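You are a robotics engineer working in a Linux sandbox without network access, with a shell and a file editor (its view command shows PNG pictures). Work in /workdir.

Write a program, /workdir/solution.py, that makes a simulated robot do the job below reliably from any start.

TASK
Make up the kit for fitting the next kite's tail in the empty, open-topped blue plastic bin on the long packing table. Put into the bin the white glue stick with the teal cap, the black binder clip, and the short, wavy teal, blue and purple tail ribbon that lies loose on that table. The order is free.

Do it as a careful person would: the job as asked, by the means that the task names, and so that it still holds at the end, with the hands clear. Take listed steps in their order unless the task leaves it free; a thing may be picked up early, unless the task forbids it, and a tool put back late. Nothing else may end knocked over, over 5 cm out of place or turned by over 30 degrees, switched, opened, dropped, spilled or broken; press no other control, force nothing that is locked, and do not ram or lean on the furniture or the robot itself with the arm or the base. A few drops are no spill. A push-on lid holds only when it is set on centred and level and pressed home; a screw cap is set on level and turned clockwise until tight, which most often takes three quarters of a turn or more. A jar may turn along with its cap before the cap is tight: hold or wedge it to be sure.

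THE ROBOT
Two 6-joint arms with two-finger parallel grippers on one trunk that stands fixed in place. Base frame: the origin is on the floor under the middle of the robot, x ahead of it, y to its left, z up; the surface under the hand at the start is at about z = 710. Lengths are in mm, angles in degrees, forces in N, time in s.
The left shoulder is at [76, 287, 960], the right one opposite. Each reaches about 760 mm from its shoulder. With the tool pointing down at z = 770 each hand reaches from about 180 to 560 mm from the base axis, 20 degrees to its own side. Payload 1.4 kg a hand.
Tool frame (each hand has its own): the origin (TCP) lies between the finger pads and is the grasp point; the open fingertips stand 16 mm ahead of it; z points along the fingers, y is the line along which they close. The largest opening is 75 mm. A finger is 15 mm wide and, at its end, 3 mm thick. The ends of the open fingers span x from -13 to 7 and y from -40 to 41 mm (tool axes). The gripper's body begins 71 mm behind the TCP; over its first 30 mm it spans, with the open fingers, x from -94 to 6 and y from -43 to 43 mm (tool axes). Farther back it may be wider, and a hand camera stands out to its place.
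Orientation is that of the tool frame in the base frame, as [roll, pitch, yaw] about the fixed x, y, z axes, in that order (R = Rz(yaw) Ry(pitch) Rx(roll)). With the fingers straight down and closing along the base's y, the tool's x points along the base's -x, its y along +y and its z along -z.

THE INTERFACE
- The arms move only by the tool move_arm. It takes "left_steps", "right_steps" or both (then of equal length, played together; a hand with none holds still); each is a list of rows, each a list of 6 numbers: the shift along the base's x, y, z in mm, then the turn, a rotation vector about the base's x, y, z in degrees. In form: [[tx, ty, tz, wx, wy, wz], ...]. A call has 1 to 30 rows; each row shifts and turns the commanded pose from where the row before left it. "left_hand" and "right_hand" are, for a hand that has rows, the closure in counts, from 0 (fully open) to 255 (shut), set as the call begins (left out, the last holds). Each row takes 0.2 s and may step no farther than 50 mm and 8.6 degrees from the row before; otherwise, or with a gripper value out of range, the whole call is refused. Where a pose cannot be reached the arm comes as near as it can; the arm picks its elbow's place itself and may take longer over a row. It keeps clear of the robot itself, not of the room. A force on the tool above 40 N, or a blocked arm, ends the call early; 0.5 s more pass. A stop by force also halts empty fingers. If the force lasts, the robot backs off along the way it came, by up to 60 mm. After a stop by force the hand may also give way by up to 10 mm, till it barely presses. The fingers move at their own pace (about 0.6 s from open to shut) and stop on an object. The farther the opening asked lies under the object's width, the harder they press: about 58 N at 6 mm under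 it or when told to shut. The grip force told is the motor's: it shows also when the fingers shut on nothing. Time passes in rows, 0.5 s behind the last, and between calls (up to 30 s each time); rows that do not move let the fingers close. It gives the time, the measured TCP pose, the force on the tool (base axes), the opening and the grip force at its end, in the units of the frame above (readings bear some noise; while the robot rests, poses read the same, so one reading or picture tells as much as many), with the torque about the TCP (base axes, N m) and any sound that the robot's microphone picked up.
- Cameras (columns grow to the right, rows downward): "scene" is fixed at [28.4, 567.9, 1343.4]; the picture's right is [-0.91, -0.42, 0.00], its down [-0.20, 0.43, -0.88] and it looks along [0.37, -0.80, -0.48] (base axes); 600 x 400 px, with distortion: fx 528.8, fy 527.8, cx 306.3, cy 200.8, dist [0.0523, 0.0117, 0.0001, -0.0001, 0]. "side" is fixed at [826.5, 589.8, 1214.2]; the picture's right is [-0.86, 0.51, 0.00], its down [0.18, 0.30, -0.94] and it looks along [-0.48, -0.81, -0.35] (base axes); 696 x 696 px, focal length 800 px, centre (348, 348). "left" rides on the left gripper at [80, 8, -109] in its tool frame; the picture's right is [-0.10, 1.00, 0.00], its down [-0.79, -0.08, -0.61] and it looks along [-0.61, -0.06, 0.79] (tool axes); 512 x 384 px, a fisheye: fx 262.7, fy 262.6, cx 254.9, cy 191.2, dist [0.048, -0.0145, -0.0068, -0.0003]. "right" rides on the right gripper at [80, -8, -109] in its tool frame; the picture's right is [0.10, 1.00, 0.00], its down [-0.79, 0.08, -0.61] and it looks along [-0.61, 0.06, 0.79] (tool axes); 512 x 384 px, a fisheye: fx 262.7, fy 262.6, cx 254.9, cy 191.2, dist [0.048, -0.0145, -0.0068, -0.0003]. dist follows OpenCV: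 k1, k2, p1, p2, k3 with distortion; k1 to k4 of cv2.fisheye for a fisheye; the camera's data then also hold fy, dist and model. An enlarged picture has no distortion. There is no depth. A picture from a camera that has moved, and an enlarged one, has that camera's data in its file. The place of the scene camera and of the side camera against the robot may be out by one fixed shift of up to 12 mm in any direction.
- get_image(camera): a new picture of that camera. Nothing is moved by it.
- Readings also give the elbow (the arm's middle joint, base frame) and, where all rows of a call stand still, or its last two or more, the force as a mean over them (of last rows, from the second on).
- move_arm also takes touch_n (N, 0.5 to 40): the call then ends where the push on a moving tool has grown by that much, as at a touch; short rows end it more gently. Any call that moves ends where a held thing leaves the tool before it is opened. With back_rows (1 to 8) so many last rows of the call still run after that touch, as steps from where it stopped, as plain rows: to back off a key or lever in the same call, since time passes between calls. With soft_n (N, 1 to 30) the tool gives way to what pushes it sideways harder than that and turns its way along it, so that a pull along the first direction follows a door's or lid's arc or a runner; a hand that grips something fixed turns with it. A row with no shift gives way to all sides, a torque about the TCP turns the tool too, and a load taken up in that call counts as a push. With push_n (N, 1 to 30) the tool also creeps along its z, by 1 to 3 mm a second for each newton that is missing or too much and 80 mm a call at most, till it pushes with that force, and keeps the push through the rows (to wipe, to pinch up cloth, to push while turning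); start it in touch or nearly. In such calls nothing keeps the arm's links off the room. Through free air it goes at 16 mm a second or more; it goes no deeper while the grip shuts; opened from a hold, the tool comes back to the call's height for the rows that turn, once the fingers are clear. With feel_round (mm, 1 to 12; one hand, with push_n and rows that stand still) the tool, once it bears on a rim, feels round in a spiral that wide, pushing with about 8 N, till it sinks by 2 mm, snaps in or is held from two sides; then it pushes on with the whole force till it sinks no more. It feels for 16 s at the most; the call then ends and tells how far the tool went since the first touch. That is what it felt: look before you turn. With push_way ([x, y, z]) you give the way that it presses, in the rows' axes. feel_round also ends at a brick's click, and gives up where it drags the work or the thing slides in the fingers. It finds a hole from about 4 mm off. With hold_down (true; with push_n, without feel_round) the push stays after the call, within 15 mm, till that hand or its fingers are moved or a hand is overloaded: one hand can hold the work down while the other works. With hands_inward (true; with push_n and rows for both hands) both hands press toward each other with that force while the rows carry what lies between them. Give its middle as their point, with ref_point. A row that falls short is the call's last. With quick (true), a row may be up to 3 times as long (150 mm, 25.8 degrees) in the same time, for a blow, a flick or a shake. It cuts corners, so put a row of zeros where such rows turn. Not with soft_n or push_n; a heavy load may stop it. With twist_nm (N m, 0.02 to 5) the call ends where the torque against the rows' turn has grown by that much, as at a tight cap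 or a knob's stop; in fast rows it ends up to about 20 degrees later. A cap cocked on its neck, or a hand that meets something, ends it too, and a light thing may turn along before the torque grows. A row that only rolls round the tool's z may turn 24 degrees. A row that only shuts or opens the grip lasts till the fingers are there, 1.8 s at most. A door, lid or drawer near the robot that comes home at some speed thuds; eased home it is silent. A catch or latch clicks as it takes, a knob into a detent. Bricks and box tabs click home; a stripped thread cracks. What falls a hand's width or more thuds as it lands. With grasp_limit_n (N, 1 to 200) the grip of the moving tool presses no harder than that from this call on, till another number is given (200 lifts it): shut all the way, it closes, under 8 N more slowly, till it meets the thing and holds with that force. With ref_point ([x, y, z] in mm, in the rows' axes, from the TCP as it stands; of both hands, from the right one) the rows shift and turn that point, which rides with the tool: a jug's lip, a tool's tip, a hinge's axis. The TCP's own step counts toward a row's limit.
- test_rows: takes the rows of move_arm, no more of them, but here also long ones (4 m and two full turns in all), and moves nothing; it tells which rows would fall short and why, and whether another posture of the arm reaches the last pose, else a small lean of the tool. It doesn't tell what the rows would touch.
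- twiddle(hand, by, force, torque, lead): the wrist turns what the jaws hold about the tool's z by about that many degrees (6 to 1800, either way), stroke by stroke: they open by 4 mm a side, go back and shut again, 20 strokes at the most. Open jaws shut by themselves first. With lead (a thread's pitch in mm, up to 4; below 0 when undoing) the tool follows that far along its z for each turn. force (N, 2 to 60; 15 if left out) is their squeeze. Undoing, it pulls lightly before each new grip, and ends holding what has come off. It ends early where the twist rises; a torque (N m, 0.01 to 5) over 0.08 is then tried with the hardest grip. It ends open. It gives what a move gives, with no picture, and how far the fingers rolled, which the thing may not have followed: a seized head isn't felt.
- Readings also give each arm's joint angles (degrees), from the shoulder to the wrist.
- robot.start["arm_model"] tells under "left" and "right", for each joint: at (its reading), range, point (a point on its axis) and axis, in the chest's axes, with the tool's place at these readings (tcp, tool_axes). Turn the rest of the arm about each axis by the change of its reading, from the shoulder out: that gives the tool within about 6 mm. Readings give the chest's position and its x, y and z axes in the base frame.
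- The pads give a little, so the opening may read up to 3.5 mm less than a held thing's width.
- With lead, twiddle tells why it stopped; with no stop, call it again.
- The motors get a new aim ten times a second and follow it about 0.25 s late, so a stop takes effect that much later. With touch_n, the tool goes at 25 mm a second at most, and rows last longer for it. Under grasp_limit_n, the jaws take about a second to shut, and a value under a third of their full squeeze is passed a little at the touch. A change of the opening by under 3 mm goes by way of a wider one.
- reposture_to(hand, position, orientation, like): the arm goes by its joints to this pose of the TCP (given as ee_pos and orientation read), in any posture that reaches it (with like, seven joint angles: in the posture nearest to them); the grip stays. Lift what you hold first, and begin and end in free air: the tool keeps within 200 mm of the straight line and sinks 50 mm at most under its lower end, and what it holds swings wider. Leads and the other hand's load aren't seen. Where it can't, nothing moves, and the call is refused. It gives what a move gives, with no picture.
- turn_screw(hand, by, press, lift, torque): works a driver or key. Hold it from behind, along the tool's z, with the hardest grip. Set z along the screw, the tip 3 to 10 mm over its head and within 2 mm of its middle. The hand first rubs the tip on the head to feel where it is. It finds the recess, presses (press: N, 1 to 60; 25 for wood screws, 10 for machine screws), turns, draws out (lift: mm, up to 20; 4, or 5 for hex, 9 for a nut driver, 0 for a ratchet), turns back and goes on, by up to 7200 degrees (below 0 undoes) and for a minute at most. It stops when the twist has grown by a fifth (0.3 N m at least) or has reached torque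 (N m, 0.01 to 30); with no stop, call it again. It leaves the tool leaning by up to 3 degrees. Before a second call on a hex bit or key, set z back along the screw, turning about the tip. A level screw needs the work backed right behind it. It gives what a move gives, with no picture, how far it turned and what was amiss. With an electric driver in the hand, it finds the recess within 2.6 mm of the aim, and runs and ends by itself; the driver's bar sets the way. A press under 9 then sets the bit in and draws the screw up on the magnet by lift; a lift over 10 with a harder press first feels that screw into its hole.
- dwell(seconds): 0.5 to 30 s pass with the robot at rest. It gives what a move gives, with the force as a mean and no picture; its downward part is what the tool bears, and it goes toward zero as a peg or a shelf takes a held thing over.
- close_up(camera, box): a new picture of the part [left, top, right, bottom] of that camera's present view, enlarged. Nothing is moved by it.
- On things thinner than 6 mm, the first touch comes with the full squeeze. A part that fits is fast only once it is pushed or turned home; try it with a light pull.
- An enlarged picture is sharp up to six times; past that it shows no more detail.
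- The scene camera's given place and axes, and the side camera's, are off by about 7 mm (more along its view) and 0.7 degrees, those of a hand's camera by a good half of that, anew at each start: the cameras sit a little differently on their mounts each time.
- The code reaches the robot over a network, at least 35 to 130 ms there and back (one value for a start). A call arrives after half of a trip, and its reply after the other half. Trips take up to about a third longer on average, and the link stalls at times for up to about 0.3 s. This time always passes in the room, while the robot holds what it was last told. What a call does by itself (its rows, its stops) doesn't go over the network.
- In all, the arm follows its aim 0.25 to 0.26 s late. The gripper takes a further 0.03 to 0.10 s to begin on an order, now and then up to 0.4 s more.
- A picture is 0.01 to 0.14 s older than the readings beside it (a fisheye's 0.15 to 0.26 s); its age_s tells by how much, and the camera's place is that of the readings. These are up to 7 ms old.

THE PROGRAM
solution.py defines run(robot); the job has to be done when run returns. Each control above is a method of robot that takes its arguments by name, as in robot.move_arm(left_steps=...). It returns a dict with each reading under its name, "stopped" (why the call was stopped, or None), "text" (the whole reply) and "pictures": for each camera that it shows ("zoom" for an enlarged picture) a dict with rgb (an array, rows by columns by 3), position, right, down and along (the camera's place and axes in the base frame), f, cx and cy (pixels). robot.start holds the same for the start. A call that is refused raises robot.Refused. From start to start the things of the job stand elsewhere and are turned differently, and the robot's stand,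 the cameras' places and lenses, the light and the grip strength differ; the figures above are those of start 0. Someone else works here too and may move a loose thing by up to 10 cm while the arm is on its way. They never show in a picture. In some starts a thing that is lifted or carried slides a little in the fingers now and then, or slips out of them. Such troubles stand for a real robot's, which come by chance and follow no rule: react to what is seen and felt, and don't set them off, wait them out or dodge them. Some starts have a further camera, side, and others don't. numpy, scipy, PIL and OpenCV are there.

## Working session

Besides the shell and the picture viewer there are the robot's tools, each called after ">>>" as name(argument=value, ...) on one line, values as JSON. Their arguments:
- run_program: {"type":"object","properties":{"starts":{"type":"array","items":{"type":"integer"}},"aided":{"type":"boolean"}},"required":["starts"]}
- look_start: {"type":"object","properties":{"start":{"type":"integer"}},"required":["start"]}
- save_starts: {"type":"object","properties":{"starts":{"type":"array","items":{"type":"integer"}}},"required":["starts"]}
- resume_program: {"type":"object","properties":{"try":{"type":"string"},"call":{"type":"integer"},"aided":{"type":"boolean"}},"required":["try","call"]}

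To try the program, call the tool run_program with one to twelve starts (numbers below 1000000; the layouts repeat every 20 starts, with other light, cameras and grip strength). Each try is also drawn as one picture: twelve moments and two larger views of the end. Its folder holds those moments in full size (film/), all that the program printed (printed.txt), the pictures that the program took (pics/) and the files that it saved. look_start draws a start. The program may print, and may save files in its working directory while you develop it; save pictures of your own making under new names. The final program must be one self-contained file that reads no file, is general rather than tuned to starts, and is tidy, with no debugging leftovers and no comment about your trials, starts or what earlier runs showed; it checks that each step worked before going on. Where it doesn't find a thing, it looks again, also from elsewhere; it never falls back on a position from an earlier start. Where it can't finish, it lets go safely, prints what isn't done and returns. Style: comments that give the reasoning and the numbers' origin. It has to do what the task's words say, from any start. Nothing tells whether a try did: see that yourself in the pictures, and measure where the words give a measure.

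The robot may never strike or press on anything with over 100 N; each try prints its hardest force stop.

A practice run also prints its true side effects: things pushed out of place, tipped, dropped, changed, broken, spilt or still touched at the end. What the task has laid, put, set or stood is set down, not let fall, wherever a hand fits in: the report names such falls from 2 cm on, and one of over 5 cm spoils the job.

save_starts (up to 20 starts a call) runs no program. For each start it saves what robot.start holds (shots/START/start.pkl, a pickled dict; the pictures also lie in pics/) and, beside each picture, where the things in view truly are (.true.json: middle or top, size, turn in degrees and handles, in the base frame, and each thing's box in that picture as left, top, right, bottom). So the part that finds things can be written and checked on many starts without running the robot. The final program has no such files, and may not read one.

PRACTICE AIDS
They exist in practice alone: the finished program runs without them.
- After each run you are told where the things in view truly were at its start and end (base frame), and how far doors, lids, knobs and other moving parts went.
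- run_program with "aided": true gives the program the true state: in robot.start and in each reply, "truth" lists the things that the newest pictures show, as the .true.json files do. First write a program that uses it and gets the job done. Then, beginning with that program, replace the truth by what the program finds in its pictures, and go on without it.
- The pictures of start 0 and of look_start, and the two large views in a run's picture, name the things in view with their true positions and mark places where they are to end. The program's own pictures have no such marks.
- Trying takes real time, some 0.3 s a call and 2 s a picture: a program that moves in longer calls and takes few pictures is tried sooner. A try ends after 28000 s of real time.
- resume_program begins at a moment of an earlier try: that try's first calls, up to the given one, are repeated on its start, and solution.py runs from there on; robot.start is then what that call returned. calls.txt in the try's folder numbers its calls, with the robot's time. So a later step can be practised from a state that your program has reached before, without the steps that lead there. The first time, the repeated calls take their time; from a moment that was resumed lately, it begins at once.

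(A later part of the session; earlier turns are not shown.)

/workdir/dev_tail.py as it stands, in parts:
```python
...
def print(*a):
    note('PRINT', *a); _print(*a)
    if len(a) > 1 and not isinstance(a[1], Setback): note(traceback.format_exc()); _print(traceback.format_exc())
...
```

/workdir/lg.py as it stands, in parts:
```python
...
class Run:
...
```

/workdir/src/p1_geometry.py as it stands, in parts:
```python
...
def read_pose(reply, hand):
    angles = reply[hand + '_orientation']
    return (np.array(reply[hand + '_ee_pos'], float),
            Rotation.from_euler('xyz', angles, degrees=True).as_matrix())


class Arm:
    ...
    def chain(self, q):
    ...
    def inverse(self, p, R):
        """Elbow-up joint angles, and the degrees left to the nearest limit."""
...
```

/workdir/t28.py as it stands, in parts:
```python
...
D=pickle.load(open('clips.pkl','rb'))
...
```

```bash
cd /workdir; cat src/p2*.py src/p5*.py
```

```text
# ---------------------------------------------------------------- hand model

# A finger as sections from its tip to its root, measured in the cameras'
# pictures: tool z, x of its slanted back edge, its thickness outside the pad.
FINGER = ((16, -7, 3), (-11, -32, 9), (-39, -58, 19), (-52, -77, 25), (-57, -94, 25),
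          (-71, -94, 25))
FINGER_FRONT = 6.0


def outline(corners, step=9.0):
    """Points along a closed chain of corners."""
    corners = np.array(corners, float)
    return np.vstack([np.linspace(a, b, int(norm(b - a) / step) + 1, endpoint=False)
                      for a, b in zip(corners, np.roll(corners, -1, axis=0))])


def ring(radius, height, count=12):
    angle = np.linspace(0, 2 * np.pi, count, endpoint=False)
    return np.stack([radius * np.cos(angle), radius * np.sin(angle), np.full(count, height)], -1)


def disc(radius):
    return cv2.getStructuringElement(cv2.MORPH_ELLIPSE, (2 * radius + 1, 2 * radius + 1))


def hand_points(hand, gap):
    """Points on the hand, its camera and its wrist, in tool axes."""
    parts = []
    for side in (-1, 1):
        back = [(x, side * (gap / 2 + out), z) for z, x, out in FINGER]
        front = [(FINGER_FRONT, y, z) for _, y, z in back[::-1]]
        parts += [outline(back + front),
                  np.linspace((-94, side * gap / 2, -57), (-94, side * (gap / 2 + 25), -57), 3)]
        parts += [np.linspace(a, b, int((b[0] - a[0]) / 17) + 2)[1:-1]
                  for a, b in zip(back[1:4], front[::-1][1:4])]
    # The rail that the fingers run on, from the task's figures.
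    parts += [outline([(-94, -44, z), (6, -44, z), (6, 44, z), (-94, 44, z)], 12)
              for z in (-72, -88)]
    # Its face is dotted so closely that the stick's top can't pass between the dots.
    parts.append(np.array(list(product(np.linspace(-77, -11, 5), (-26, -9, 9, 26), [-71]))))
    # The finger motor, then the wrist's two motors, all about the roll axis.
    parts += [ring(radius, z, 10) + (-44, 0, 0)
              for radius, z in ((30, -105), (30, -125), (36, -145), (44, -170), (44, -200))]
    parts.append(np.linspace((-88, -15, -110), (-88, 15, -110), 3))
    # The camera's rod and housing stand a little to one side.
    side = SIDE[hand]
    parts += [np.linspace((-15, side * y, -117), (78, side * y, -117), 14) for y in (3, 13)]
    parts += [outline([(74, side * y, -120), (93, side * y, -104), (109, side * y, -124),
                       (90, side * y, -139)], 13) for y in (-3, 21)]
    return np.vstack(parts)


def free_of_hand(view, margin):
    """Mask of the pixels that the view's own hand and the lens's rim leave free."""
    parts = [outline([(6, -44, -71), (6, 44, -71), (-94, 44, -71), (-94, -44, -71)]),
             outline([(6, -44, -71), (6, 44, -71), (6, 44, -110), (6, -44, -110)])]
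    for side, sections in product((-1, 1), zip(FINGER, FINGER[1:])):
        parts.append(np.array([(x, side * (view.gap / 2 + out), z) for z, back, thick in sections
                               for x in (back, FINGER_FRONT) for out in (0, thick)], float))
    offset, axes = view.arm.camera_on_tool()
    mask = np.zeros(view.rgb.shape[:2], np.uint8)
    for part in parts:
        corners = view.pixels((part - offset) @ axes)
        cv2.fillConvexPoly(mask, cv2.convexHull(corners.round().astype(np.int32)), 1)
    mask = 1 - cv2.dilate(mask, disc(margin))
    rows, columns = np.indices(mask.shape)
    mask[np.hypot(columns - view.centre[0], rows - view.centre[1]) > 280] = 0
    return mask


# ------------------------------------------------------------------ planning

SAFE = TABLE + Bin.HEIGHT + 25   # nothing on the table, nor the robot's beam, is this high
AMPLE = 20.0                     # more clearance than this is no better
TIGHT = 5.0                      # less than this is within the errors of sight and motion
HANGS = 60.0                     # how far the held ribbon may hang below the fingertips
SLIDES = 25.0                    # how far the clip or the stick may slide down in them
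RISE = 12.0                      # height of one step of a path
RANDOM = np.random.default_rng(0)


class Beam:
    """The beam that the arms stand on, as their own cameras show it."""

    @staticmethod
    def distance(points):
        return norm(np.maximum(np.abs(points - (50, 0, 810)) - (125, 470, 38), 0))


def to_world(points, p, R):
    return np.float32(points) @ np.float32(np.swapaxes(R, -1, -2)) + np.float32(p)[..., None, :]


def clearance(obstacles, points, p, R):
    """The least distance from the obstacles of these tool points, for each pose."""
    world = to_world(points, p, R)
    # The fingers may come down to the table; the rest of the hand may not.
    least = (world[..., points[:, 2] < -45, 2] - TABLE).min(-1)
    for obstacle in obstacles:
        least = np.minimum(least, obstacle.distance(world).min(-1))
    return least


def lowest(points, R):
    """The height of the lowest of these tool points over the TCP."""
    return (R[..., 2, :] @ points.T).min(-1)


def room(clear):
    """Worth of a clearance: the first millimetres count threefold."""
    return np.minimum(clear, AMPLE) - 2 * np.maximum(10 - clear, 0)


def ease(margin):
    """Worth, in mm of clearance, of having degrees to spare in the joints."""
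    return 0.5 * np.minimum(margin, 8) - 10 * np.maximum(1 - margin, 0)


class Path:
    """Tool poses from a place among the things up to free air, and their least clearance."""

    def __init__(self, arm, obstacles, points, p, R, straight=0.0, top=SAFE):
        """Climb step by step, swerving and leaning to keep clear and within
        reach; but straight up for the first stretch, between the open fingers."""
        self.arm, self.obstacles, self.points, self.straight = arm, obstacles, points, straight
        self.poses = [(p, R)]
        self.clear = float(clearance(obstacles, points, p, R))
        foot, last = p[2], np.zeros(6)
        while p[2] + lowest(points, R) < top and len(self.poses) < 30:
            steps = np.vstack([np.zeros(6), last, RANDOM.uniform(-1, 1, (120, 6))])
            steps *= RANDOM.uniform(0.3, 1, (len(steps), 1)) if len(self.poses) % 2 else 1
            if p[2] - foot < straight:
                steps = steps[:1]
            places = p + steps[:, :3] * (7, 7, 0) + RISE * UP
            axes = turn(steps[:, 3:] * 3.5) @ R
            margin = arm.joints_for(places, axes)[1]
            clear = clearance(obstacles, points, places, axes)
            # A look one step further up steers round what overhangs the hand.
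            ahead = clearance(obstacles, points, places + RISE * UP, axes)
            worth = (np.minimum(clear, AMPLE) + 0.5 * np.minimum(ahead, AMPLE) + ease(margin)
                     - 0.5 * norm(steps))
            best = worth.argmax()
            p, R, last = places[best], axes[best], steps[best]
            self.poses.append((p, R))
            self.clear = min(self.clear, clear[best] if margin[best] > 0 else -1)

    def smoothed(self):
        """The poses with the jitter taken out where it gains no room: each time a
        joint turns back, its friction throws the tool off by millimetres."""
        q = self.arm.joints_for(*map(np.array, zip(*self.poses)))[0]
        wanted = np.minimum(clearance(self.obstacles, self.points, *self.arm.true_pose(q)),
                            min(self.clear + 3, AMPLE))
        free = np.arange(len(q)) > self.straight / RISE
        for _ in range(25):
            tried = np.vstack([q[:1], (q[:-2] + 2 * q[1:-1] + q[2:]) / 4, q[-1:]])
            clear = clearance(self.obstacles, self.points, *self.arm.true_pose(tried))
            q = np.where((free & (clear > wanted - 1))[:, None], tried, q)
        return list(zip(*self.arm.true_pose(q)))


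class Grip:
    """A way to take a thing: the hand, its pose, its opening, the way up from
    there, and the way down to where the thing is to go."""

    def __init__(self, hand, p, R, gap, worth, clear):
        self.hand, self.p, self.R, self.gap = hand, p, R, gap
        self.worth, self.clear = worth, clear
        self.way_up = self.way_down = None


def grip_choices(thing):
    """The point between the pads that is to meet the thing, the openings to come
    with, and rows of (x, y, yaw, dislike) that say where to close and along what."""
    if isinstance(thing, Ribbon):
        # The fingertips go down on either side of the band, best where it arches.
        rows = []
        for hue in (195, 205, 213, 220, 228, 240, 260, 290):
            cells = thing.cells[np.abs(thing.hues - hue) < 4 + 0.1 * max(hue - 225, 0)]
            if len(cells) > 5:
                point, way, plain = thing.crossing(np.median(cells, axis=0))
                dislike = 2.5 * np.log1p(abs(hue - Ribbon.MIDDLE_HUE) / 6) + max(6 - 10 * plain, 0)
                rows += [(*point[:2], way + flip + skew, dislike + 0.15 * abs(skew) + 0.004 * skew ** 2)
                         for flip in (0, 180) for skew in (-60, -35, -15, 0, 15, 35, 60, 90)]
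        return (0, 0, TIP), (44,), rows
    if isinstance(thing, Clip):
        # Its ends are its only parallel faces. Taken askew, it is held by two corners.
        return (-1, 0, 11), (56, 47), [
            (*thing.p[:2], bearing(thing.R[:, 0]) + flip + skew, 0.04 * skew ** 2)
            for flip in (0, 180) for skew in (-30, -20, -12, -6, 0, 6, 12, 20, 30)]
    if thing.upright:
        return (-2, 0, 4), (62, 48), [(*thing.p[:2], yaw, 0) for yaw in range(-180, 180, 10)]
    axis = thing.R[:, 2]
    return (-3, 0, 6), (50, 38), [
        (*(thing.p + along * axis)[:2], bearing(axis) + flip + skew, 0.1 * abs(along) + 0.02 * skew ** 2)
        for flip in (0, 180) for along in (-25, 0, 25) for skew in (-20, -10, 0, 10, 20)]


def grips(arm, hand, thing, obstacles):
    """This hand's best grips of the thing: one for each pitch and side, best first."""
    contact, gaps, rows = grip_choices(thing)
    standing = isinstance(thing, Stick) and thing.upright
    # Beyond these pitches the camera, or the fingers' root, would meet the table.
    pitches = (0, 10, 20, 28, 35, 42, 50) if standing else (-28, -20, -10, 0, 10, 20, 30, 38, 45)
    rolls = (0,) if standing or isinstance(thing, Ribbon) else (-8, 0, 8)
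    found = {}
    for gap, pitch, roll in product(gaps, pitches, rolls if rows else ()):
        x, y, yaw, dislike = np.array(rows).T
        R, points = attitude(yaw, pitch, roll), hand_points(hand, gap)
        p = np.stack([x, y, 0 * x], -1) - R @ contact
        dislike = dislike + 0.2 * (gaps[0] - gap) + 0.5 * abs(roll)
        if standing:
            # By the cap, 20 under its top: deep enough to slide a little.
            p[:, 2] += thing.p[2] + Stick.HALF - 20
        else:
            # The tips graze the table for the ribbon and just clear it otherwise.
            p[:, 2] = (TABLE + (0 if isinstance(thing, Ribbon) else 2)
                       - lowest(points[points[:, 2] > 0], R))
            dislike += 0.08 * abs(pitch - 5) + 0.5 * max(pitch - 25, 0)
        margin = arm.joints_for(p, R)[1]
        clear = np.min([clearance(obstacles, points, p + rise * UP, R) for rise in (0, 20, 40)], 0)
        worth = room(clear) + ease(margin) - dislike - arm.dislike(p, R)
        for k in np.nonzero((margin > 1) & (clear > TIGHT))[0]:
            kind = pitch, standing or np.cos(np.radians(yaw[k] - yaw[0])) > 0
            if kind not in found or worth[k] > found[kind].worth:
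                found[kind] = Grip(hand, p[k], R[k], gap, worth[k], clear[k])
    return sorted(found.values(), key=lambda grip: -grip.worth)


class Load:
    """What a hand holds: its kind, its place and axes in the tool's axes, and
    the opening that lets it go."""

    def __init__(self, thing, p, R):
        self.kind = type(thing)
        self.top = SAFE + (HANGS if self.kind is Ribbon else SLIDES)
        if self.kind is Ribbon:
            self.p, self.R, self.points = np.array([0, 0, TIP]), np.eye(3), np.zeros((0, 3))
            # It hangs from the tips and lies on the floor before they reach it.
            self.standing, self.rest, self.release = False, 8.0, 20.0
        else:
            self.p, self.R = (thing.p - p) @ R, R.T @ thing.R
            self.points = (thing.placed(thing.POINTS) - p) @ R
            self.standing = self.kind is Stick and thing.upright
            self.rest = (Clip.REST if self.kind is Clip else
                         Stick.HALF if self.standing else Stick.RADIUS)
            self.release = 46.0 if self.kind is Clip else 42.0 if self.standing else 36.0

    def level(self, yaw):
        """Tool axes in which a standing load is upright, and turned by this yaw."""
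        return about(2, yaw) @ Rotation.align_vectors([UP], [self.R[:, 2]])[0].as_matrix()


def plan_release(arm, hand, load, bin_, obstacles, contents):
    """The way out of the bin from the best pose for letting go, and its worth.
    contents are the places of what already lies there."""
    points = np.vstack([hand_points(hand, load.release), load.points])
    floor = TABLE + Bin.FLOOR

    def poses(x):
        """Tool poses of rows (x, y in the bin, yaw, pitch, roll, height over the floor)."""
        R = load.level(x[:, 2]) if load.standing else attitude(*x[:, 2:5].T)
        p = bin_.placed(x[:, :3] * (1, 1, 0)) - R @ load.p
        p[:, 2] = floor - lowest(points, R) + (0 if load.standing else x[:, 5])
        return p, R

    def judge(x, points):
        p, R = poses(x)
        middle, margin = p + R @ load.p, arm.joints_for(p, R)[1]
        # A fall counts from 20 on, so 12 is the most to plan for without need.
        fall = np.maximum(middle[:, 2] - floor - load.rest, 0)
        worth = ease(margin) - arm.dislike(p, R) - 0.3 * fall - 0.7 * np.maximum(fall - 12, 0)
        for place in contents:
            near = np.maximum(55 - norm(middle[:, :2] - place[:2]), 0)
            worth -= (0.4 if load.kind is Stick else 0.03) * near
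        if load.kind is not Stick:
            # Keep the end nearer the robot free: the stick can't be stood at the other.
            worth += 0.06 * np.minimum(middle[:, 0] - bin_.p[0], 20)
        if load.kind is Ribbon:
            # Its ends reach 110 from the grip and must not lie over a wall, least
            # of all the low one.
            worth -= (0.3 * np.maximum(x[:, 0] - 25, 0) + 0.1 * np.maximum(-x[:, 0] - 30, 0)
                      + 0.06 * np.abs(x[:, 1]))
        return p, R, worth + room(clearance(obstacles, points, p, R))

    # Sift poses within reach, which are few if the bin stands far off, and then
    # improve the best of them by ever smaller changes.
    low, high = np.array([-95, -55, -180, -30, -42, 0]), np.array([95, 55, 180, 55, 42, 35])
    x, wanted = np.zeros((0, 6)), 1000 if load.standing else 6000
    for _ in range(8):
        if len(x) < wanted:
            drawn = RANDOM.uniform(low, high, (3 * wanted, 6))
            x = np.vstack([x, drawn[arm.joints_for(*poses(drawn))[1] > 0]])[:wanted]
    if len(x) < 40:
        return None, -np.inf
    x = x[np.argsort(-judge(x, points[::2])[2])[:200]]
    worth = judge(x, points)[2]
    beyond = np.eye(6)[2] * 90
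    for keep, spread in zip((40, 30, 20, 12, 12, 8, 8), (0.08, 0.06, 0.05, 0.04, 0.03, 0.02, 0.01)):
        x = x[np.argsort(-worth)[:keep]]
        tries = RANDOM.normal(0, spread, (keep, 30, 6)) * np.minimum(high - low, 120)
        tries[:, 0] = 0
        tries = np.clip(x[:, None] + tries, low - beyond, high + beyond)
        worths = judge(tries.reshape(-1, 6), points)[2].reshape(keep, -1)
        x, worth = tries[np.arange(keep), worths.argmax(1)], worths.max(1)

    best, most = None, -np.inf
    for p, R, worth in sorted(zip(*judge(x, points)), key=lambda pose: -pose[2]):
        if worth > most:
            path = Path(arm, obstacles, points, p, R, 30 if load.standing else 0, load.top)
            worth += room(path.clear) - room(clearance(obstacles, points, p, R))
            if path.clear > TIGHT and worth > most:
                best, most = path, worth
    return best, most


def plan_set_down(arm, hand, load, R, spots, obstacles):
    """The way up from the first of these spots of the table where the load can
    be set down, leaning as it did when it was taken with the tool axes R."""
    points = np.vstack([hand_points(hand, load.release), load.points])
    for spot, yaw in product(spots, (0, -30, 30, -60, 60)):
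        axes = about(2, yaw) @ R
        p = spot - axes @ load.p
        p[2] = TABLE - lowest(points, axes)
        if (arm.joints_for(p, axes)[1] > 4 and arm.dislike(p, axes) < 1
                and clearance(obstacles, points, p, axes) > 15):
            path = Path(arm, obstacles, points, p, axes, 30, load.top)
            if path.clear > 12:
                return path
    return None


def plan_move(arms, thing, obstacles, plan_way_down):
    """The grip from which the thing can best be both taken and set down, or None.
    plan_way_down gives, for a grip and its load, a path and that path's worth."""
    best, most = None, -np.inf
    for hand, arm in arms.items():
        solved = 0
        for grip in grips(arm, hand, thing, obstacles)[:8]:
            # No way down is worth more than ample clearance with joints to spare.
            if solved >= 3 or grip.worth + AMPLE + 3 < most:
                break
            load = Load(thing, grip.p, grip.R)
            points = np.vstack([hand_points(hand, grip.gap), load.points])
            grip.way_up = Path(arm, obstacles, points, grip.p, grip.R, 36, load.top)
            if grip.way_up.clear < TIGHT:
                continue
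            grip.way_down, worth = plan_way_down(grip, load)
            worth += grip.worth + room(grip.way_up.clear) - room(grip.clear)
            if worth > most:
                best, most = grip, worth
            # How the ribbon was taken makes no difference to laying it down.
            solved += 3 if load.kind is Ribbon else 0 if load.standing else 1
    return best


def plan_look_in(lens, bin_, spot):
    """A pose in free air from which this view's camera sees the most of the bin's
    floor, above all round this spot."""
    arm, offset, mount = lens.arm, *lens.arm.camera_on_tool()
    x = RANDOM.uniform((-240, -150, 10, -130, -20, -40), (20, 150, 90, 130, 25, 40), (12000, 6))
    R = attitude(*x[:, 3:].T)
    p = bin_.p + x[:, :3]
    p[:, 2] = SAFE + x[:, 2] - lowest(hand_points(lens.hand, OPEN), R)
    within = arm.joints_for(p, R)[1] > 4
    p, R = p[within], R[within]
    camera = (p + R @ offset)[:, None]
    floor = bin_.placed(level_grid((-96, 97), (-56, 57), Bin.FLOOR, 16).reshape(-1, 3))
    rays = floor - camera
    pixels = lens.pixels(rays @ R @ mount).round().astype(int)
    free = np.pad(free_of_hand(lens, 8), 1)
    columns, rows = np.moveaxis(np.clip(pixels + 1, 0, np.subtract(free.shape[::-1], 1)), -1, 0)
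    seen = free[rows, columns] * bin_.open_to(camera, rays)
    weights = 0.1 + np.exp(-(norm(floor[:, :2] - spot[:2]) / 40) ** 2)
    best = (seen @ weights / weights.sum() - 0.001 * norm(camera[:, 0] - spot)).argmax()
    return p[best], R[best]
```

```bash
cd /workdir; cat src/p6*.py src/p7*.py
```

```text
# -------------------------------------------------------------------- motion

# Degrees by which friction holds each joint back, whichever way it moves.
LAG = np.array([0.15, 0.6, 0.35, 0.2, 0.25, 0.25])
# The most that the aim is corrected by, in mm and degrees. The arm gives about
# 0.5 N for each mm, so a blocked hand presses with less than 20 N.
TRIM = np.array([8.0, 8.0, 12.0, 1.5, 1.5, 1.5])
REST = [[0.0] * 6] * 2   # still rows, in which the soft arm comes to rest
# What the opening reads on each thing: its width, less up to 3.5 that the pads
# give. The ribbon reads 1.5 and empty fingers 0, give or take 0.25.
HELD = {Clip: (8, 42), Ribbon: (0.7, 22), Stick: (18, 29)}


class Setback(Exception):
    """A step did not turn out as planned, so the table must be looked at anew."""


class Hand:
    """One arm with its gripper and camera, steered by where the tool truly is."""

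    def __init__(self, robot, name):
        self.robot, self.name = robot, name
        self.arm, self.reply = Arm(robot.start, name), robot.start
        self.first_view = View(self.arm, name, robot.start['pictures'][name], robot.start)
        self.wood = None
        self.grip = self.load = None
        self.trail = []   # the poses by which it has come down from free air
        self.aim_where_it_is()

    def aim_where_it_is(self):
        self.aim, self.goal = read_pose(self.reply, self.name), self.joints
        self.lead, self.trim = np.zeros(6), np.zeros(6)

    @property
    def joints(self):
        return self.arm.inverse(*read_pose(self.reply, self.name))[0]

    @property
    def pose(self):
        return self.arm.true_pose(self.joints)

    @property
    def gap(self):
        return self.reply[self.name + '_finger_gap']

    def holds(self):
        low, high = HELD[self.load.kind]
        return low < self.gap < high

    def look(self):
        picture = self.robot.get_image(camera=self.name)['pictures'][self.name]
        view = View(self.arm, self.name, picture, self.reply)
        if self.wood is not None:
            classify(view, self.wood)
        return view

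    def play(self, rows, **options):
        """Send rows, and tell whether all were run."""
        try:
            self.reply = self.robot.move_arm(**{self.name + '_steps': rows}, **options)
        except self.robot.Refused as refusal:
            self.goal = self.joints
            raise Setback(f'a move was refused: {refusal}') from refusal
        for row in rows:
            self.aim = self.aim[0] + row[:3], turn(row[3:]) @ self.aim[1]
        # A call that ends early leaves the robot aiming at where it has got to.
        astray = norm(read_pose(self.reply, self.name)[0] - self.aim[0]) > 50
        if self.reply['stopped'] or 'out of reach' in self.reply['text'] or astray:
            self.aim_where_it_is()
            if self.reply['stopped']:
                raise Setback(f"the {self.name} arm was stopped: {self.reply['stopped']}")
            return False
        return True

    def set_gap(self, gap):
        self.play(REST, **{self.name + '_hand': int(round(255 * (1 - gap / OPEN)))})

    def drive(self, course, stride):
        """Run through these joint readings. A joint that turns back is given its
        slack on top, and part of the last miss is made up for: all of it would
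        set the arm hunting."""
        (p, R), (p_now, R_now) = self.arm.forward(self.goal), read_pose(self.reply, self.name)
        trim = np.clip(self.trim + 0.6 * np.append(p - p_now, turn_between(R_now, R)), -TRIM, TRIM)
        aims = [self.goal + self.lead]
        for q in course:
            self.lead, self.goal = np.clip(self.lead + q - self.goal, -LAG, LAG), q
            pieces = int(2 * np.abs(q + self.lead - aims[-1]).max()) + 2
            aims += list(np.linspace(aims[-1], q + self.lead, pieces + 1)[1:])
        places, axes = self.arm.forward(np.array(aims[1:]))
        places, axes, self.trim = places + trim[:3], turn(trim[3:]) @ axes, trim
        # The half-degree pieces are joined into rows of one stride or 5 degrees.
        rows, last = [], self.aim
        for k, pose in enumerate(zip(places, axes), 1):
            shift, swing = pose[0] - last[0], turn_between(last[1], pose[1])
            if norm(shift) > stride or norm(swing) > 5 or k == len(places):
                parts = int(max(norm(shift) / 48, norm(swing) / 8.4)) + 1
                rows += [(np.append(shift, swing) / parts).tolist()] * parts
                last = pose
                if len(rows) >= 26 or k == len(places):
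                    if not self.play(rows + REST):
                        return
                    rows = []

    def step(self, p, R):
        self.drive([self.arm.joints_for(p, R)[0]], 8.0)

    def give_in(self):
        """Stop pressing on whatever holds the hand back."""
        self.goal, self.trim = self.joints, np.zeros(6)
        self.drive([self.goal], 8.0)

    def miss(self, p, R):
        # A degree moves the far parts of the hand by some 2 mm.
        now = self.pose
        return max(norm(now[0] - p), 2 * norm(turn_between(now[1], R)))

    def settle(self, p, R, within, tries=3):
        """Correct the pose till it is within so many mm, and tell whether it is."""
        for _ in range(tries):
            if self.miss(p, R) > within:
                self.step(p, R)
        return self.miss(p, R) <= within

    def travel(self, p, R):
        """Go through free air by the joints, with the shoulder raised on the way
        as far as it takes to keep the hand and its load over everything."""
        points, top = hand_points(self.name, OPEN), SAFE + 20
        if self.load:
            points, top = np.vstack([points, self.load.points]), self.load.top
        part = np.linspace(0, 1, 41)[:, None]
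        for _ in range(3):
            direct = self.goal + part * (self.arm.joints_for(p, R)[0] - self.goal)
            for hump in range(0, 33, 2):
                course = direct - hump * np.sin(np.pi * part) * np.eye(6)[1]
                places, axes = self.arm.true_pose(course)
                heights = places[:, 2] + lowest(points, axes)
                if heights.min() > min(heights[0], heights[-1], top) - 3:
                    break
            self.drive(course[1:], 28.0)
            if self.miss(p, R) < 14:
                return
        raise Setback(f'the {self.name} arm fell short of its pose')

    def follow(self, p, R):
        """One step along a path. Friction explains a miss of 10 mm, but not one that lasts."""
        self.step(p, R)
        if not self.settle(p, R, 9):
            self.give_in()
            raise Setback(f'something holds the {self.name} hand back')

    def descend(self, poses):
        for pose in poses:
            self.trail.append(pose)
            self.follow(*pose)

    def land(self, p, R, press=0.0):
        """Sink to the foot of a path, and so much deeper, unless something bears
        the hand before."""
        for _ in range(3):
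            self.step(p - press * UP, R)
            if self.pose[0][2] < p[2] - press + 1.5:
                break

    def ascend(self):
        """Go back up the trail."""
        # What was added to the aim while landing would now hold the hand down.
        height, self.trim[2] = self.pose[0][2], max(self.trim[2], -2)
        self.trail[1:] = [pose for pose in self.trail[1:] if pose[0][2] > height + 4]
        while self.trail:
            self.follow(*self.trail.pop())

    def park(self):
        """Stand aside, high up and out of the other arm's way."""
        self.travel(np.array([260.0, 380.0 * SIDE[self.name], 1000.0]), DOWN)


# ------------------------------------------------------------------- the job

# Where the right hand looks from (x, y, z, yaw, pitch, roll); the left mirrors it.
# Every joint differs between them, as the calibration needs, and the last two
# look along the table from its side, past the bin's walls.
LOOKOUTS = ((300, -130, 960, 0, 0, 0), (330, -50, 900, -45, 0, 0), (380, -20, 930, 0, 10, 0),
            (450, -10, 930, 25, 20, 0), (530, -20, 910, 90, 0, -30), (380, -30, 900, 90, 0, -10))
KIT = (Clip, Ribbon, Stick)
HOVER = 3      # steps above a path's foot from which the thing is looked at again
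ROUNDS = 10    # how often the table is surveyed before giving up
# Pictures that show nothing of use make a fit fail with one of the last three.
TROUBLES = (Setback, ValueError, IndexError, cv2.error)


def lookouts(hand, elsewhere):
    """The hand's poses for a survey; if elsewhere, each drawn anew from round about."""
    mirror = -SIDE[hand.name]
    for lookout in LOOKOUTS:
        strays = RANDOM.uniform((-40, -80, 0, -30, -8, -8), (40, 50, 30, 30, 8, 8), (20, 6))
        x = (lookout + elsewhere * strays) * (1, mirror, 1, mirror, 1, mirror)
        p, R = x[:, :3], attitude(*x[:, 3:].T)
        best = np.minimum(hand.arm.joints_for(p, R)[1], 5).argmax()
        yield p[best], R[best]


def seen_again(thing, view, grip, hiding):
    """By how much the grip must shift to meet the thing as this close view shows
    it, or None if the thing is not about there any more."""
    if isinstance(thing, Ribbon):
        spot = grip.p + TIP * grip.R[:, 2]
        colour, count = colour_mosaic([view], 'ribbon', thing.cells[None], hiding)
        pieces = ribbon_pieces([view], hiding, around(spot, 60))
        piece = min(pieces, key=lambda piece: piece.distance(spot), default=None)
        note('overlap', (colour @ count[0]) / count.sum(), count.mean())
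        if piece is None or piece.distance(spot) > 15 or colour @ count[0] < 0.45 * count.sum():
            return None
        # Only the place across the band matters.
        across = grip.R[:, 1]
        return across * ((piece.crossing(spot)[0] - spot) @ across)
    seen = thing.fitted([view], (4, 4) if isinstance(thing, Stick) and thing.upright else (4, 4, 6))
    shift, ray = seen.p - thing.p, unit(thing.p - view.position)
    # The flatter the view, the less it tells of the distance along it.
    along = unit(ray * (1, 1, 0))
    shift -= along * (shift @ along) * 0.25 / (0.25 + ray[2] ** 2)
    swing = norm(turn_between(thing.R, seen.R))
    note('refit', thing.match([view]), seen.match([view]), seen.p - thing.p, shift, swing, ray[2])
    return shift if seen.match([view]).min() > 0.2 and norm(shift) < 11 and swing < 18 else None


class Job:
    """What is known of the table, and the steps that pack the kit."""

    def __init__(self, robot):
        self.hands = {name: Hand(robot, name) for name in HANDS}
        self.arms = {name: hand.arm for name, hand in self.hands.items()}
        self.bin = self.clutter = self.bare = self.blemishes = None
        self.loose = {}     # for each kind on the table, the thing as it lies
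        self.packed = {}    # for each kind in the bin, its place in the bin's own axes
        self.in_sight = {}  # the same for what the last look into the bin showed
        self.stick_moved = False
        self.fruitless = 0  # surveys after which there was nothing to be done

    def survey(self, elsewhere):
        views = []
        for hand in self.hands.values():
            for pose in lookouts(hand, elsewhere):
                hand.travel(*pose)
                views.append(hand.look())
            hand.park()
        if any(hand.wood is None for hand in self.hands.values()):
            views += [hand.first_view for hand in self.hands.values()]
            if not calibrate(self.arms, views):
                raise Setback('the pictures do not agree well enough to steer by')
            for name, hand in self.hands.items():
                hand.wood = wood_colour([view for view in views if view.hand == name])
            for view in views:
                classify(view, self.hands[view.hand].wood)
        return views

    def look_in(self, hand, spot):
        hand.travel(*plan_look_in(hand.first_view, self.bin, spot))
        view = hand.look()
        hand.park()
        return view

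    def read_contents(self, views):
        signs = signs_in_bin(views, self.bin)
        if self.blemishes is None:
            # What looks like the clip while the bin is still empty is not the clip.
            self.blemishes = cv2.dilate(np.uint8(signs[Clip]), disc(4)) > 0
        signs[Clip] &= ~self.blemishes
        # 30 cells are a fifth of the clip, or the ribbon's end seen nearly edge-on.
        self.in_sight = {kind: np.median(INSIDE[cells], axis=0)
                         for kind, cells in signs.items() if cells.sum() > 30}
        note('in bin', *[(k.NAME[:4], int(c.sum())) for k, c in signs.items()])

    def take_stock(self, elsewhere):
        """Find the bin, what is in it, and what lies on the table."""
        views = self.survey(elsewhere)
        found = find_bin(views)
        if found is None:
            raise Setback('the bin is not in sight')
        # Only from above do the bin's two ends differ plainly.
        self.bin = found
        above = [self.look_in(hand, found.p) for hand in self.hands.values()]
        views += above
        self.bin = found.either_way(views)
        self.read_contents(above)

        stick = find_stick(views)
        hiding = [thing for thing in (self.bin, stick) if thing]
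        things = {Clip: find_clip(views, hiding), Ribbon: find_ribbon(views, hiding), Stick: stick}
        self.clutter = find_clutter(views, hiding, things[Ribbon])
        self.bare = find_bare_table(views, hiding)
        self.loose = {}
        for kind, thing in things.items():
            certain = kind in self.packed and kind in self.in_sight
            if thing and not certain and not self.bin.holds(thing.p):
                self.loose[kind] = thing
                self.packed.pop(kind, None)
            elif kind in self.in_sight:
                self.packed.setdefault(kind, self.in_sight[kind])
        note('stock', self.bin.p, bearing(self.bin.R[:, 0]), *[(k.NAME[:4], t.p.round().tolist(), k is not Ribbon and round(bearing(t.R[:, 0])), k is Stick and t.upright) for k, t in self.loose.items()])

    def obstacles(self, *left_out):
        things = [thing for kind, thing in self.loose.items() if kind not in left_out]
        return [self.bin, Beam, self.clutter] + things

    def way_into_bin(self, grip, load):
        obstacles = [self.bin, Beam]
        contents = {kind: self.bin.placed(place) for kind, place in self.packed.items()}
        if Stick in contents:
            obstacles.append(Stick(contents[Stick], np.eye(3)))
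        elif Stick in self.loose and load.kind is not Stick:
            obstacles.append(self.loose[Stick])
        return plan_release(self.arms[grip.hand], grip.hand, load, self.bin, obstacles,
                            contents.values())

    def way_to_table(self, grip, load):
        """To the bare spot that is farthest from the other things, up to a hand's breadth."""
        others = [thing for kind, thing in self.loose.items() if kind is not load.kind]
        apart = np.min([np.full(len(self.bare), 150.0), 60 + self.bin.distance(self.bare)]
                       + [thing.distance(self.bare) for thing in others], axis=0)
        spots = self.bare[np.argsort(0.05 * norm(self.bare - grip.p) - apart)]
        path = plan_set_down(self.arms[grip.hand], grip.hand, load, grip.R, spots[:40],
                             self.obstacles(load.kind))
        return path, AMPLE if path else -np.inf

    def stick_hinders(self, kind):
        """Whether this thing can be taken much better once the stick is gone."""
        if self.stick_moved or Stick not in self.loose:
            return False
        now, without = (
            max((grip.worth for hand, arm in self.arms.items()
                 for grip in grips(arm, hand, self.loose[kind], obstacles)), default=-99)
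            for obstacles in (self.obstacles(kind), self.obstacles(kind, Stick)))
        note('worth', kind.NAME, now, without)
        return without > now + 9

    def moves(self):
        """What might be done next, best first: a kind, and the way it is to go."""
        flat = [kind for kind in (Clip, Ribbon) if kind in self.loose]
        hindered = []
        for kind in flat:
            if self.stick_hinders(kind):
                hindered.append(kind)
            else:
                yield kind, self.way_into_bin
        if flat and Stick in self.loose and not self.stick_moved:
            yield Stick, self.way_to_table
        for kind in hindered:
            yield kind, self.way_into_bin
        # The stick waits for the others, unless they can't be had.
        if Stick in self.loose and (len(self.packed) == len(KIT) - 1 or self.fruitless >= 3):
            yield Stick, self.way_into_bin

    def pick_up(self, hand, thing, grip):
        kind, poses = type(thing), grip.way_up.smoothed()
        hand.set_gap(grip.gap)
        hand.travel(*poses[-1])
        # The pose counts as a mishap until the step has worked.
        hand.arm.mishaps.append(poses[0])
        hand.trail = poses[-1:]
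        hand.descend(poses[HOVER:-1][::-1])
        shift = seen_again(thing, hand.look(), grip, [self.bin])
        if shift is None:
            raise Setback(f'the {kind.NAME} is no longer where it was')
        note('shift', shift)
        poses = [(p + shift, R) for p, R in poses[:HOVER]]
        hand.descend(poses[:0:-1])
        hand.settle(*poses[1], 3)
        hand.land(*poses[0], press=4 if kind is Ribbon else 0)
        p, R = hand.pose
        hand.grip, hand.load = grip, Load(thing, p - shift, R)
        hand.set_gap(0)
        note('closed', hand.gap, hand.pose[0] - poses[0][0])
        if not hand.holds():
            hand.load = None
            hand.set_gap(grip.gap)
            raise Setback(f'the fingers missed the {kind.NAME}')
        hand.ascend()
        if not hand.holds():
            raise Setback(f'the {kind.NAME} has slipped')
        hand.arm.mishaps.pop()

    def put_down(self, hand, path, into_bin=False):
        """Set the load down at the foot of the path, and tell where it is."""
        load, poses = hand.load, path.smoothed()
        foot = poses[0][0][2]
        hand.travel(*poses[-1])
        hand.arm.mishaps.append(poses[0])
        if into_bin:
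            # One view places the bin to within 8 mm.
            view = hand.look()
            seen = self.bin.fitted([view], (5, 5, 2))
            note('bin', self.bin.match([view]), seen.match([view]), seen.p - self.bin.p, norm(turn_between(self.bin.R, seen.R)), hand.gap)
            if norm(seen.p - self.bin.p) > 12 or seen.match([view])[0] < 0.45:
                raise Setback('the bin is no longer where it was')
        hand.trail = poses[-1:]
        try:
            hand.descend(poses[-2:0:-1])
            hand.land(*poses[0], press=3 if load.standing else 0)
        except Setback:
            # A load that has slid in the fingers meets the ground early.
            if hand.pose[0][2] > foot + SLIDES + 10:
                raise
        note('down', hand.gap, hand.pose[0] - poses[0][0])
        if not hand.holds():
            raise Setback(f'the {load.kind.NAME} has slipped')
        if hand.pose[0][2] > foot + 4:
            hand.give_in()
        p, R = hand.pose
        hand.load = None
        hand.set_gap(load.release)
        hand.ascend()
        hand.set_gap(OPEN)
        hand.arm.mishaps.pop()
        return p + R @ load.p

    def make_next_move(self):
        for kind, way in self.moves():
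            thing = self.loose[kind]
            grip = plan_move(self.arms, thing, self.obstacles(kind), way)
            if grip:
                break
        else:
            self.fruitless += 1
            raise Setback('what is left is not in sight, or no way was found to take it')
        hand, into_bin = self.hands[grip.hand], way == self.way_into_bin
        note('plan', kind.NAME, grip.hand, (grip.p, grip.R), grip.gap, grip.way_up.clear, into_bin, grip.way_down.poses[0], grip.way_down.clear)
        self.pick_up(hand, thing, grip)
        place = self.put_down(hand, grip.way_down, into_bin)
        if not into_bin:
            # The close look before it is taken again tells whether it stands there.
            self.stick_moved = True
            self.loose[kind] = thing.moved(*(place - thing.p)[:2])
            hand.park()
            return
        del self.loose[kind]
        self.packed[kind] = self.bin.local(place)
        self.read_contents([self.look_in(hand, place)])
        note('packed', kind.NAME, place)
        if not self.packed.keys() <= self.in_sight.keys():
            raise Setback('not all that was packed shows in the bin')

    def clear_hands(self):
        """Park both hands, open. What one still holds goes back to where it came
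        from or, if that has gone wrong, to a bare spot."""
        for hand in self.hands.values():
            hand.ascend()
            if hand.load:
                hand.set_gap(0)
            if hand.load and hand.holds():
                path = hand.grip.way_up
                if hand.arm.dislike(*path.poses[0]) > 5:
                    path = self.way_to_table(hand.grip, hand.load)[0] or path
                self.put_down(hand, path)
            hand.load = None
            hand.set_gap(OPEN)
            hand.park()

    def report(self):
        for kind in KIT:
            if kind not in self.packed:
                print(f'Not done: the {kind.NAME} is not in the bin.')
            elif kind not in self.in_sight:
                print(f'Not sure: the {kind.NAME} was put in the bin, but does not show there.')
        if all(kind in self.packed and kind in self.in_sight for kind in KIT):
            print('Done: the binder clip, the ribbon and the glue stick are in the bin.')


def run(robot):
    job = Job(robot)
    # The last two rounds only let go of whatever is still held.
    for number in range(ROUNDS + 2):
        try:
            job.clear_hands()
            if number < ROUNDS:
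                job.take_stock(elsewhere=number > 0)
                while len(job.packed) < len(KIT):
                    job.make_next_move()
            break
        except TROUBLES as trouble:
            print('Setback:', trouble)
    job.report()
```

```bash
cd /workdir; cat > fa.py <<'E'
import sys,glob,pickle,os
for d in sorted(glob.glob('runs/01[1-9]_*')+glob.glob('runs/0[2-9]*')):
    if len(sys.argv)>1 and not any(a in d for a in sys.argv[1:]): continue
    f=d+'/log.pkl'
    if not os.path.exists(f): continue
    try: D=pickle.load(open(f,'rb'))
    except Exception as e: print(d,e); continue
    calls=[e for e in D['log'] if e[0]!='note']
    for k,e in enumerate(calls):
        if e[0]!='move_arm': continue
        for l in e[2]['text'].split('\n'):
            if ('forearm' in l or 'touch' in l or 'heard' in l or 'upper arm' in l) and 'joints allow' not in l: print(d[5:],k,l[:300])
E
python3 fa.py | head -40
```

```text
011_start4 66 heard: thud
012_start22 224 heard: thud
013_start42 209 the right forearm leant on something, up to 5 N
013_start42 210 the right forearm leant on something, up to 5 N
013_start42 211 the right forearm leant on something, up to 6 N
```

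```bash
cd /workdir; python3 lg.py 42 203 216 | cut -c1-260; cat runs/013_start42/printed.txt | head; ls runs/013_start42 runs/013_start42/film; grep -n "" runs/013_start42/notes.txt | cut -c1-220 | head -40
```

```text
203 r 4 t 393.5 [247.7 -23.4 777.8] [  4 -20   0] lag [0.6 1.  4.3] [ 0.3 -0.4  0.1] m 35 F [-1. -1.  2.] gap 55.9  
204 r 4 t 394.9 [248.5 -23.9 765.8] [  3 -20   0] lag [2.1 1.4 4.5] [ 0.3 -0.3  0.2] m 36 F [-0.  0.  1.] gap 55.9  
205 get_image {'camera': 'right'}
    [205|p19] refit [0.79] [0.97] [ 1.8 -3.8  0. ] [ 1.6 -3.9  0. ] 3.63 -0.98
    [205|p19] shift [ 1.6 -3.9  0. ]
206 r 4 t 396.4 [249.5 -27.5 755.1] [  3 -20   0] lag [0.7 3.6 6.1] [ 0.3 -0.1  0.1] m 38 F [-1. -0.  1.] gap 55.9  
207 r 4 t 397.8 [248.5 -29.2 740.9] [  4 -20   0] lag [0.2 2.4 4.8] [ 0.5 -0.4  0.2] m 41 F [-1.  1.  1.] gap 55.9  
208 r 4 t 399.2 [250.3 -27.  733.2] [  4 -19   1] lag [1.4 3.3 8.7] [ 0.9 -0.7  0.2] m 43 F [-4. -3.  4.] gap 55.9  
209 r 3 t 400.4 [251.7 -25.5 732.4] [  4 -19   1] lag [ 3.7  5.4 10.2] [ 1.3 -1.3  0.2] m 43 F [-3. -2.  5.] gap 55.9  ['the right forearm leant on something, up to 5 N']
210 r 3 t 401.6 [252.  -25.4 732.1] [  4 -19   1] lag [ 5.8  7.  11.9] [ 1.8 -1.7  0.2] m 43 F [-2. -2.  4.] gap 55.9  ['the right forearm leant on something, up to 5 N']
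211 r 2 t 402.8 [253.8 -23.7 732. ] [  4 -19   1] lag [ 7.6  8.7 11.8] [ 1.8 -1.8  0.3] m 42 F [1. 2. 5.] gap 31.3  ['the right forearm leant on something, up to 6 N']
    [211|p19] closed 31.30 [4.8 4.4 2.6]
212 r 5 t 404.4 [244.4 -32.8 736.5] [  3 -21  -1] lag [-0.7  0.8 -4.7] [-0.1  0.4  0.4] m 40 F [ 1.  2. -2.] gap 31.3  
213 r 4 t 405.8 [246.6 -30.5 750.5] [  3 -20   0] lag [-1.   0.4 -5.6] [-0.1  0.1  0.2] m 39 F [ 3.  2. -2.] gap 31.3  
214 r 4 t 407.1 [245.3 -26.1 763.6] [  3 -20  -1] lag [-3.1 -4.9 -7.8] [-0.9  0.6  0. ] m 37 F [ 1. -0. -3.] gap 31.3  
215 r 4 t 408.5 [248.5 -23.3 776. ] [  3 -20   0] lag [-1.9 -4.2 -8.5] [-0.8  0.4 -0.3] m 35 F [ 1.  1. -2.] gap 31.3  
216 r 4 t 409.9 [248.9 -21.6 788.4] [  3 -20   0] lag [-1.3 -2.5 -8.9] [-1.1  0.5 -0.3] m 33 F [ 1.  0. -3.] gap 31.3  
Done: the binder clip, the ribbon and the glue stick are in the bin.
runs/013_start42:
calls.txt
film
film.png
log.pkl
notes.txt
pics
printed.txt
solution.py

runs/013_start42/film:
00_0s.png
01_26s.png
02_52s.png
03_97s.png
04_140s.png
05_175s.png
06_218s.png
07_279s.png
08_345s.png
09_406s.png
10_505s.png
11_605s.png
1:[30|p12] calibration 0.28 1123 1296
2:[36|p14] in bin ('bind', 0) ('ribb', 0) ('glue', 0)
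3:[36|p14] stock [538.5  -9.8 710. ] 3.76 ('bind', [245.0, -24.0, 717.0], -177, False) ('ribb', [354.0, 42.0, 714.0], False, False) ('glue', [301.0, 6.0, 758.0], 0, np.True_)
4:[36|p14] worth binder clip -99 22.00
5:[36|p14] worth ribbon 21.48 23.60
6:[36|p14] plan ribbon left [338.  41. 726.][68. -0.  0.] 44 21.10 True [539.  30. 739.][-88.   3.  14.] 16.20
7:[54|p15] overlap 0.90 1.00
8:[54|p15] shift [-2.3  0.9  0. ]
9:[59|p15] closed 1.50 [-0.2 -0.7 -2.3]
10:[80|p16] bin [0.9] [0.93] [4.3 1.3 0. ] 0.83 1.50
11:[97|p16] down 1.50 [-0.9  1.  -2.4]
12:[120|p17] in bin ('bind', 0) ('ribb', 273) ('glue', 0)
13:[120|p17] packed ribbon [542.3  30.2 720.6]
14:[120|p17] worth binder clip -99 22.00
15:[120|p17] plan glue stick right [300.   7. 791.][-60.  -0.   0.] 62 31.93 False [288. 141. 791.][-30.  -0.   0.] 51.99
16:[135|p18] refit [0.82, 0.96] [0.91, 0.9] [ 0.9 -1.9  0. ] [ 0.6 -1.5  0. ] 0.00 -0.90
17:[135|p18] shift [ 0.6 -1.5  0. ]
18:[139|p18] closed 23.60 [-0.14, -0.76, 0.36]
19:[172|p18] down 23.60 [1.  1.6 0.3]
20:[190|p18] plan binder clip right [247. -24. 729.][  3. -20.  -0.] 56 23.31 True [484.  -8. 749.][4. 5. 6.] 18.43
21:[205|p19] refit [0.79] [0.97] [ 1.8 -3.8  0. ] [ 1.6 -3.9  0. ] 3.63 -0.98
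22:[205|p19] shift [ 1.6 -3.9  0. ]
23:[211|p19] closed 31.30 [4.8 4.4 2.6]
24:[228|p20] bin [0.82] [0.85] [9.4 1.1 0. ] 0.01 31.20
25:[245|p20] down 31.30 [-0.4  0.3  5.1]
26:[266|p21] in bin ('bind', 145) ('ribb', 279) ('glue', 0)
27:[266|p21] packed binder clip [486.7  -7.8 738.7]
28:[266|p21] plan glue stick right [289. 139. 789.][60. 35.  0.] 62 30.98 True [590.   4. 794.][58. 35.  0.] 19.66
29:[281|p22] refit [0.67, 0.85] [0.72, 0.88] [1.6 1.  0. ] [1.3 0.5 0. ] 0.00 -0.63
30:[281|p22] shift [1.3 0.5 0. ]
31:[285|p22] closed 23.30 [ 0.6 -0.2 -1.9]
32:[302|p23] bin [1.0] [0.98] [6.9 4.1 0. ] 0.52 23.40
33:[319|p23] down 23.40 [2.5 2.2 1.3]
34:[340|p24] in bin ('bind', 175) ('ribb', 273) ('glue', 229)
35:[340|p24] packed glue stick [594.4   9.8 765.8]
36:[340|p24] PRINT Done: the binder clip, the ribbon and the glue stick are in the bin.
37:[340|p24] cpu 85.85
```

```bash
cd /workdir; cat > t31.py <<'E'
from lg import *
r=Run('42')
for k in (207,208,209,211):
    rep=r.calls[k][2]; arm=r.arms['right']; q=arm.inverse(*read_pose(rep,'right'))[0]
    p,R,j,a=arm.chain(q+arm.errors[:6]); print(k,q,np.array(j)+arm.errors[6:9], rep['right_elbow'], rep['right_joint angles'])
print(arm.upper,arm.fore,arm.crank,arm.link,arm.wrist_to_tcp,arm.range)
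E
python3 t31.py
```

```text
207 [42.8 51.5 93.8 46.7 75.5 38.7] [[  59.7 -300.   919.6]
 [  74.1 -286.   960.5]
 [ 224.4 -141.1 1122. ]
 [ 359.7  -10.4  954. ]
 [ 373.4    2.6  872.3]
 [ 334.   -24.5  849.3]] [227.1, -146.0, 1125.0] [42.8, 51.5, 0.0, 93.7, 46.8, 75.5, 38.7]
208 [42.8 52.7 93.3 45.5 75.4 38.9] [[  59.7 -300.   919.6]
 [  74.1 -286.   960.5]
 [ 226.8 -138.8 1117.6]
 [ 360.5   -9.7  947. ]
 [ 374.6    3.8  865.4]
 [ 335.3  -23.2  842.1]] [228.3, -144.2, 1121.0] [42.9, 52.7, 0.0, 93.3, 45.6, 75.5, 38.9]
209 [42.9 53.  92.9 45.4 75.5 39. ] [[  59.7 -300.   919.6]
 [  74.1 -286.   960.5]
 [ 227.2 -138.2 1116.6]
 [ 361.2   -8.7  946.6]
 [ 375.5    5.   865.1]
 [ 336.3  -21.9  841.6]] [231.1, -143.2, 1119.3] [42.9, 53.0, 0.0, 92.9, 45.4, 75.4, 39.0]
211 [42.9 53.4 92.1 45.7 75.5 38.9] [[  59.7 -300.   919.6]
 [  74.1 -286.   960.5]
 [ 228.  -137.4 1115.1]
 [ 362.9   -7.1  946.4]
 [ 377.4    6.7  865. ]
 [ 338.2  -20.2  841.3]] [231.4, -142.6, 1116.3] [42.9, 53.4, 0.0, 92.0, 45.8, 75.4, 38.9]
263.9511681708074 252.24807194013073 76.23465015203341 73.9688679805945 [ 44.    0.  166.3] [[-148.  173.]
 [ -88.  118.]
 [   2.  175.]
 [ -88.   88.]
 [   2.  178.]
 [-118.  118.]]
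```

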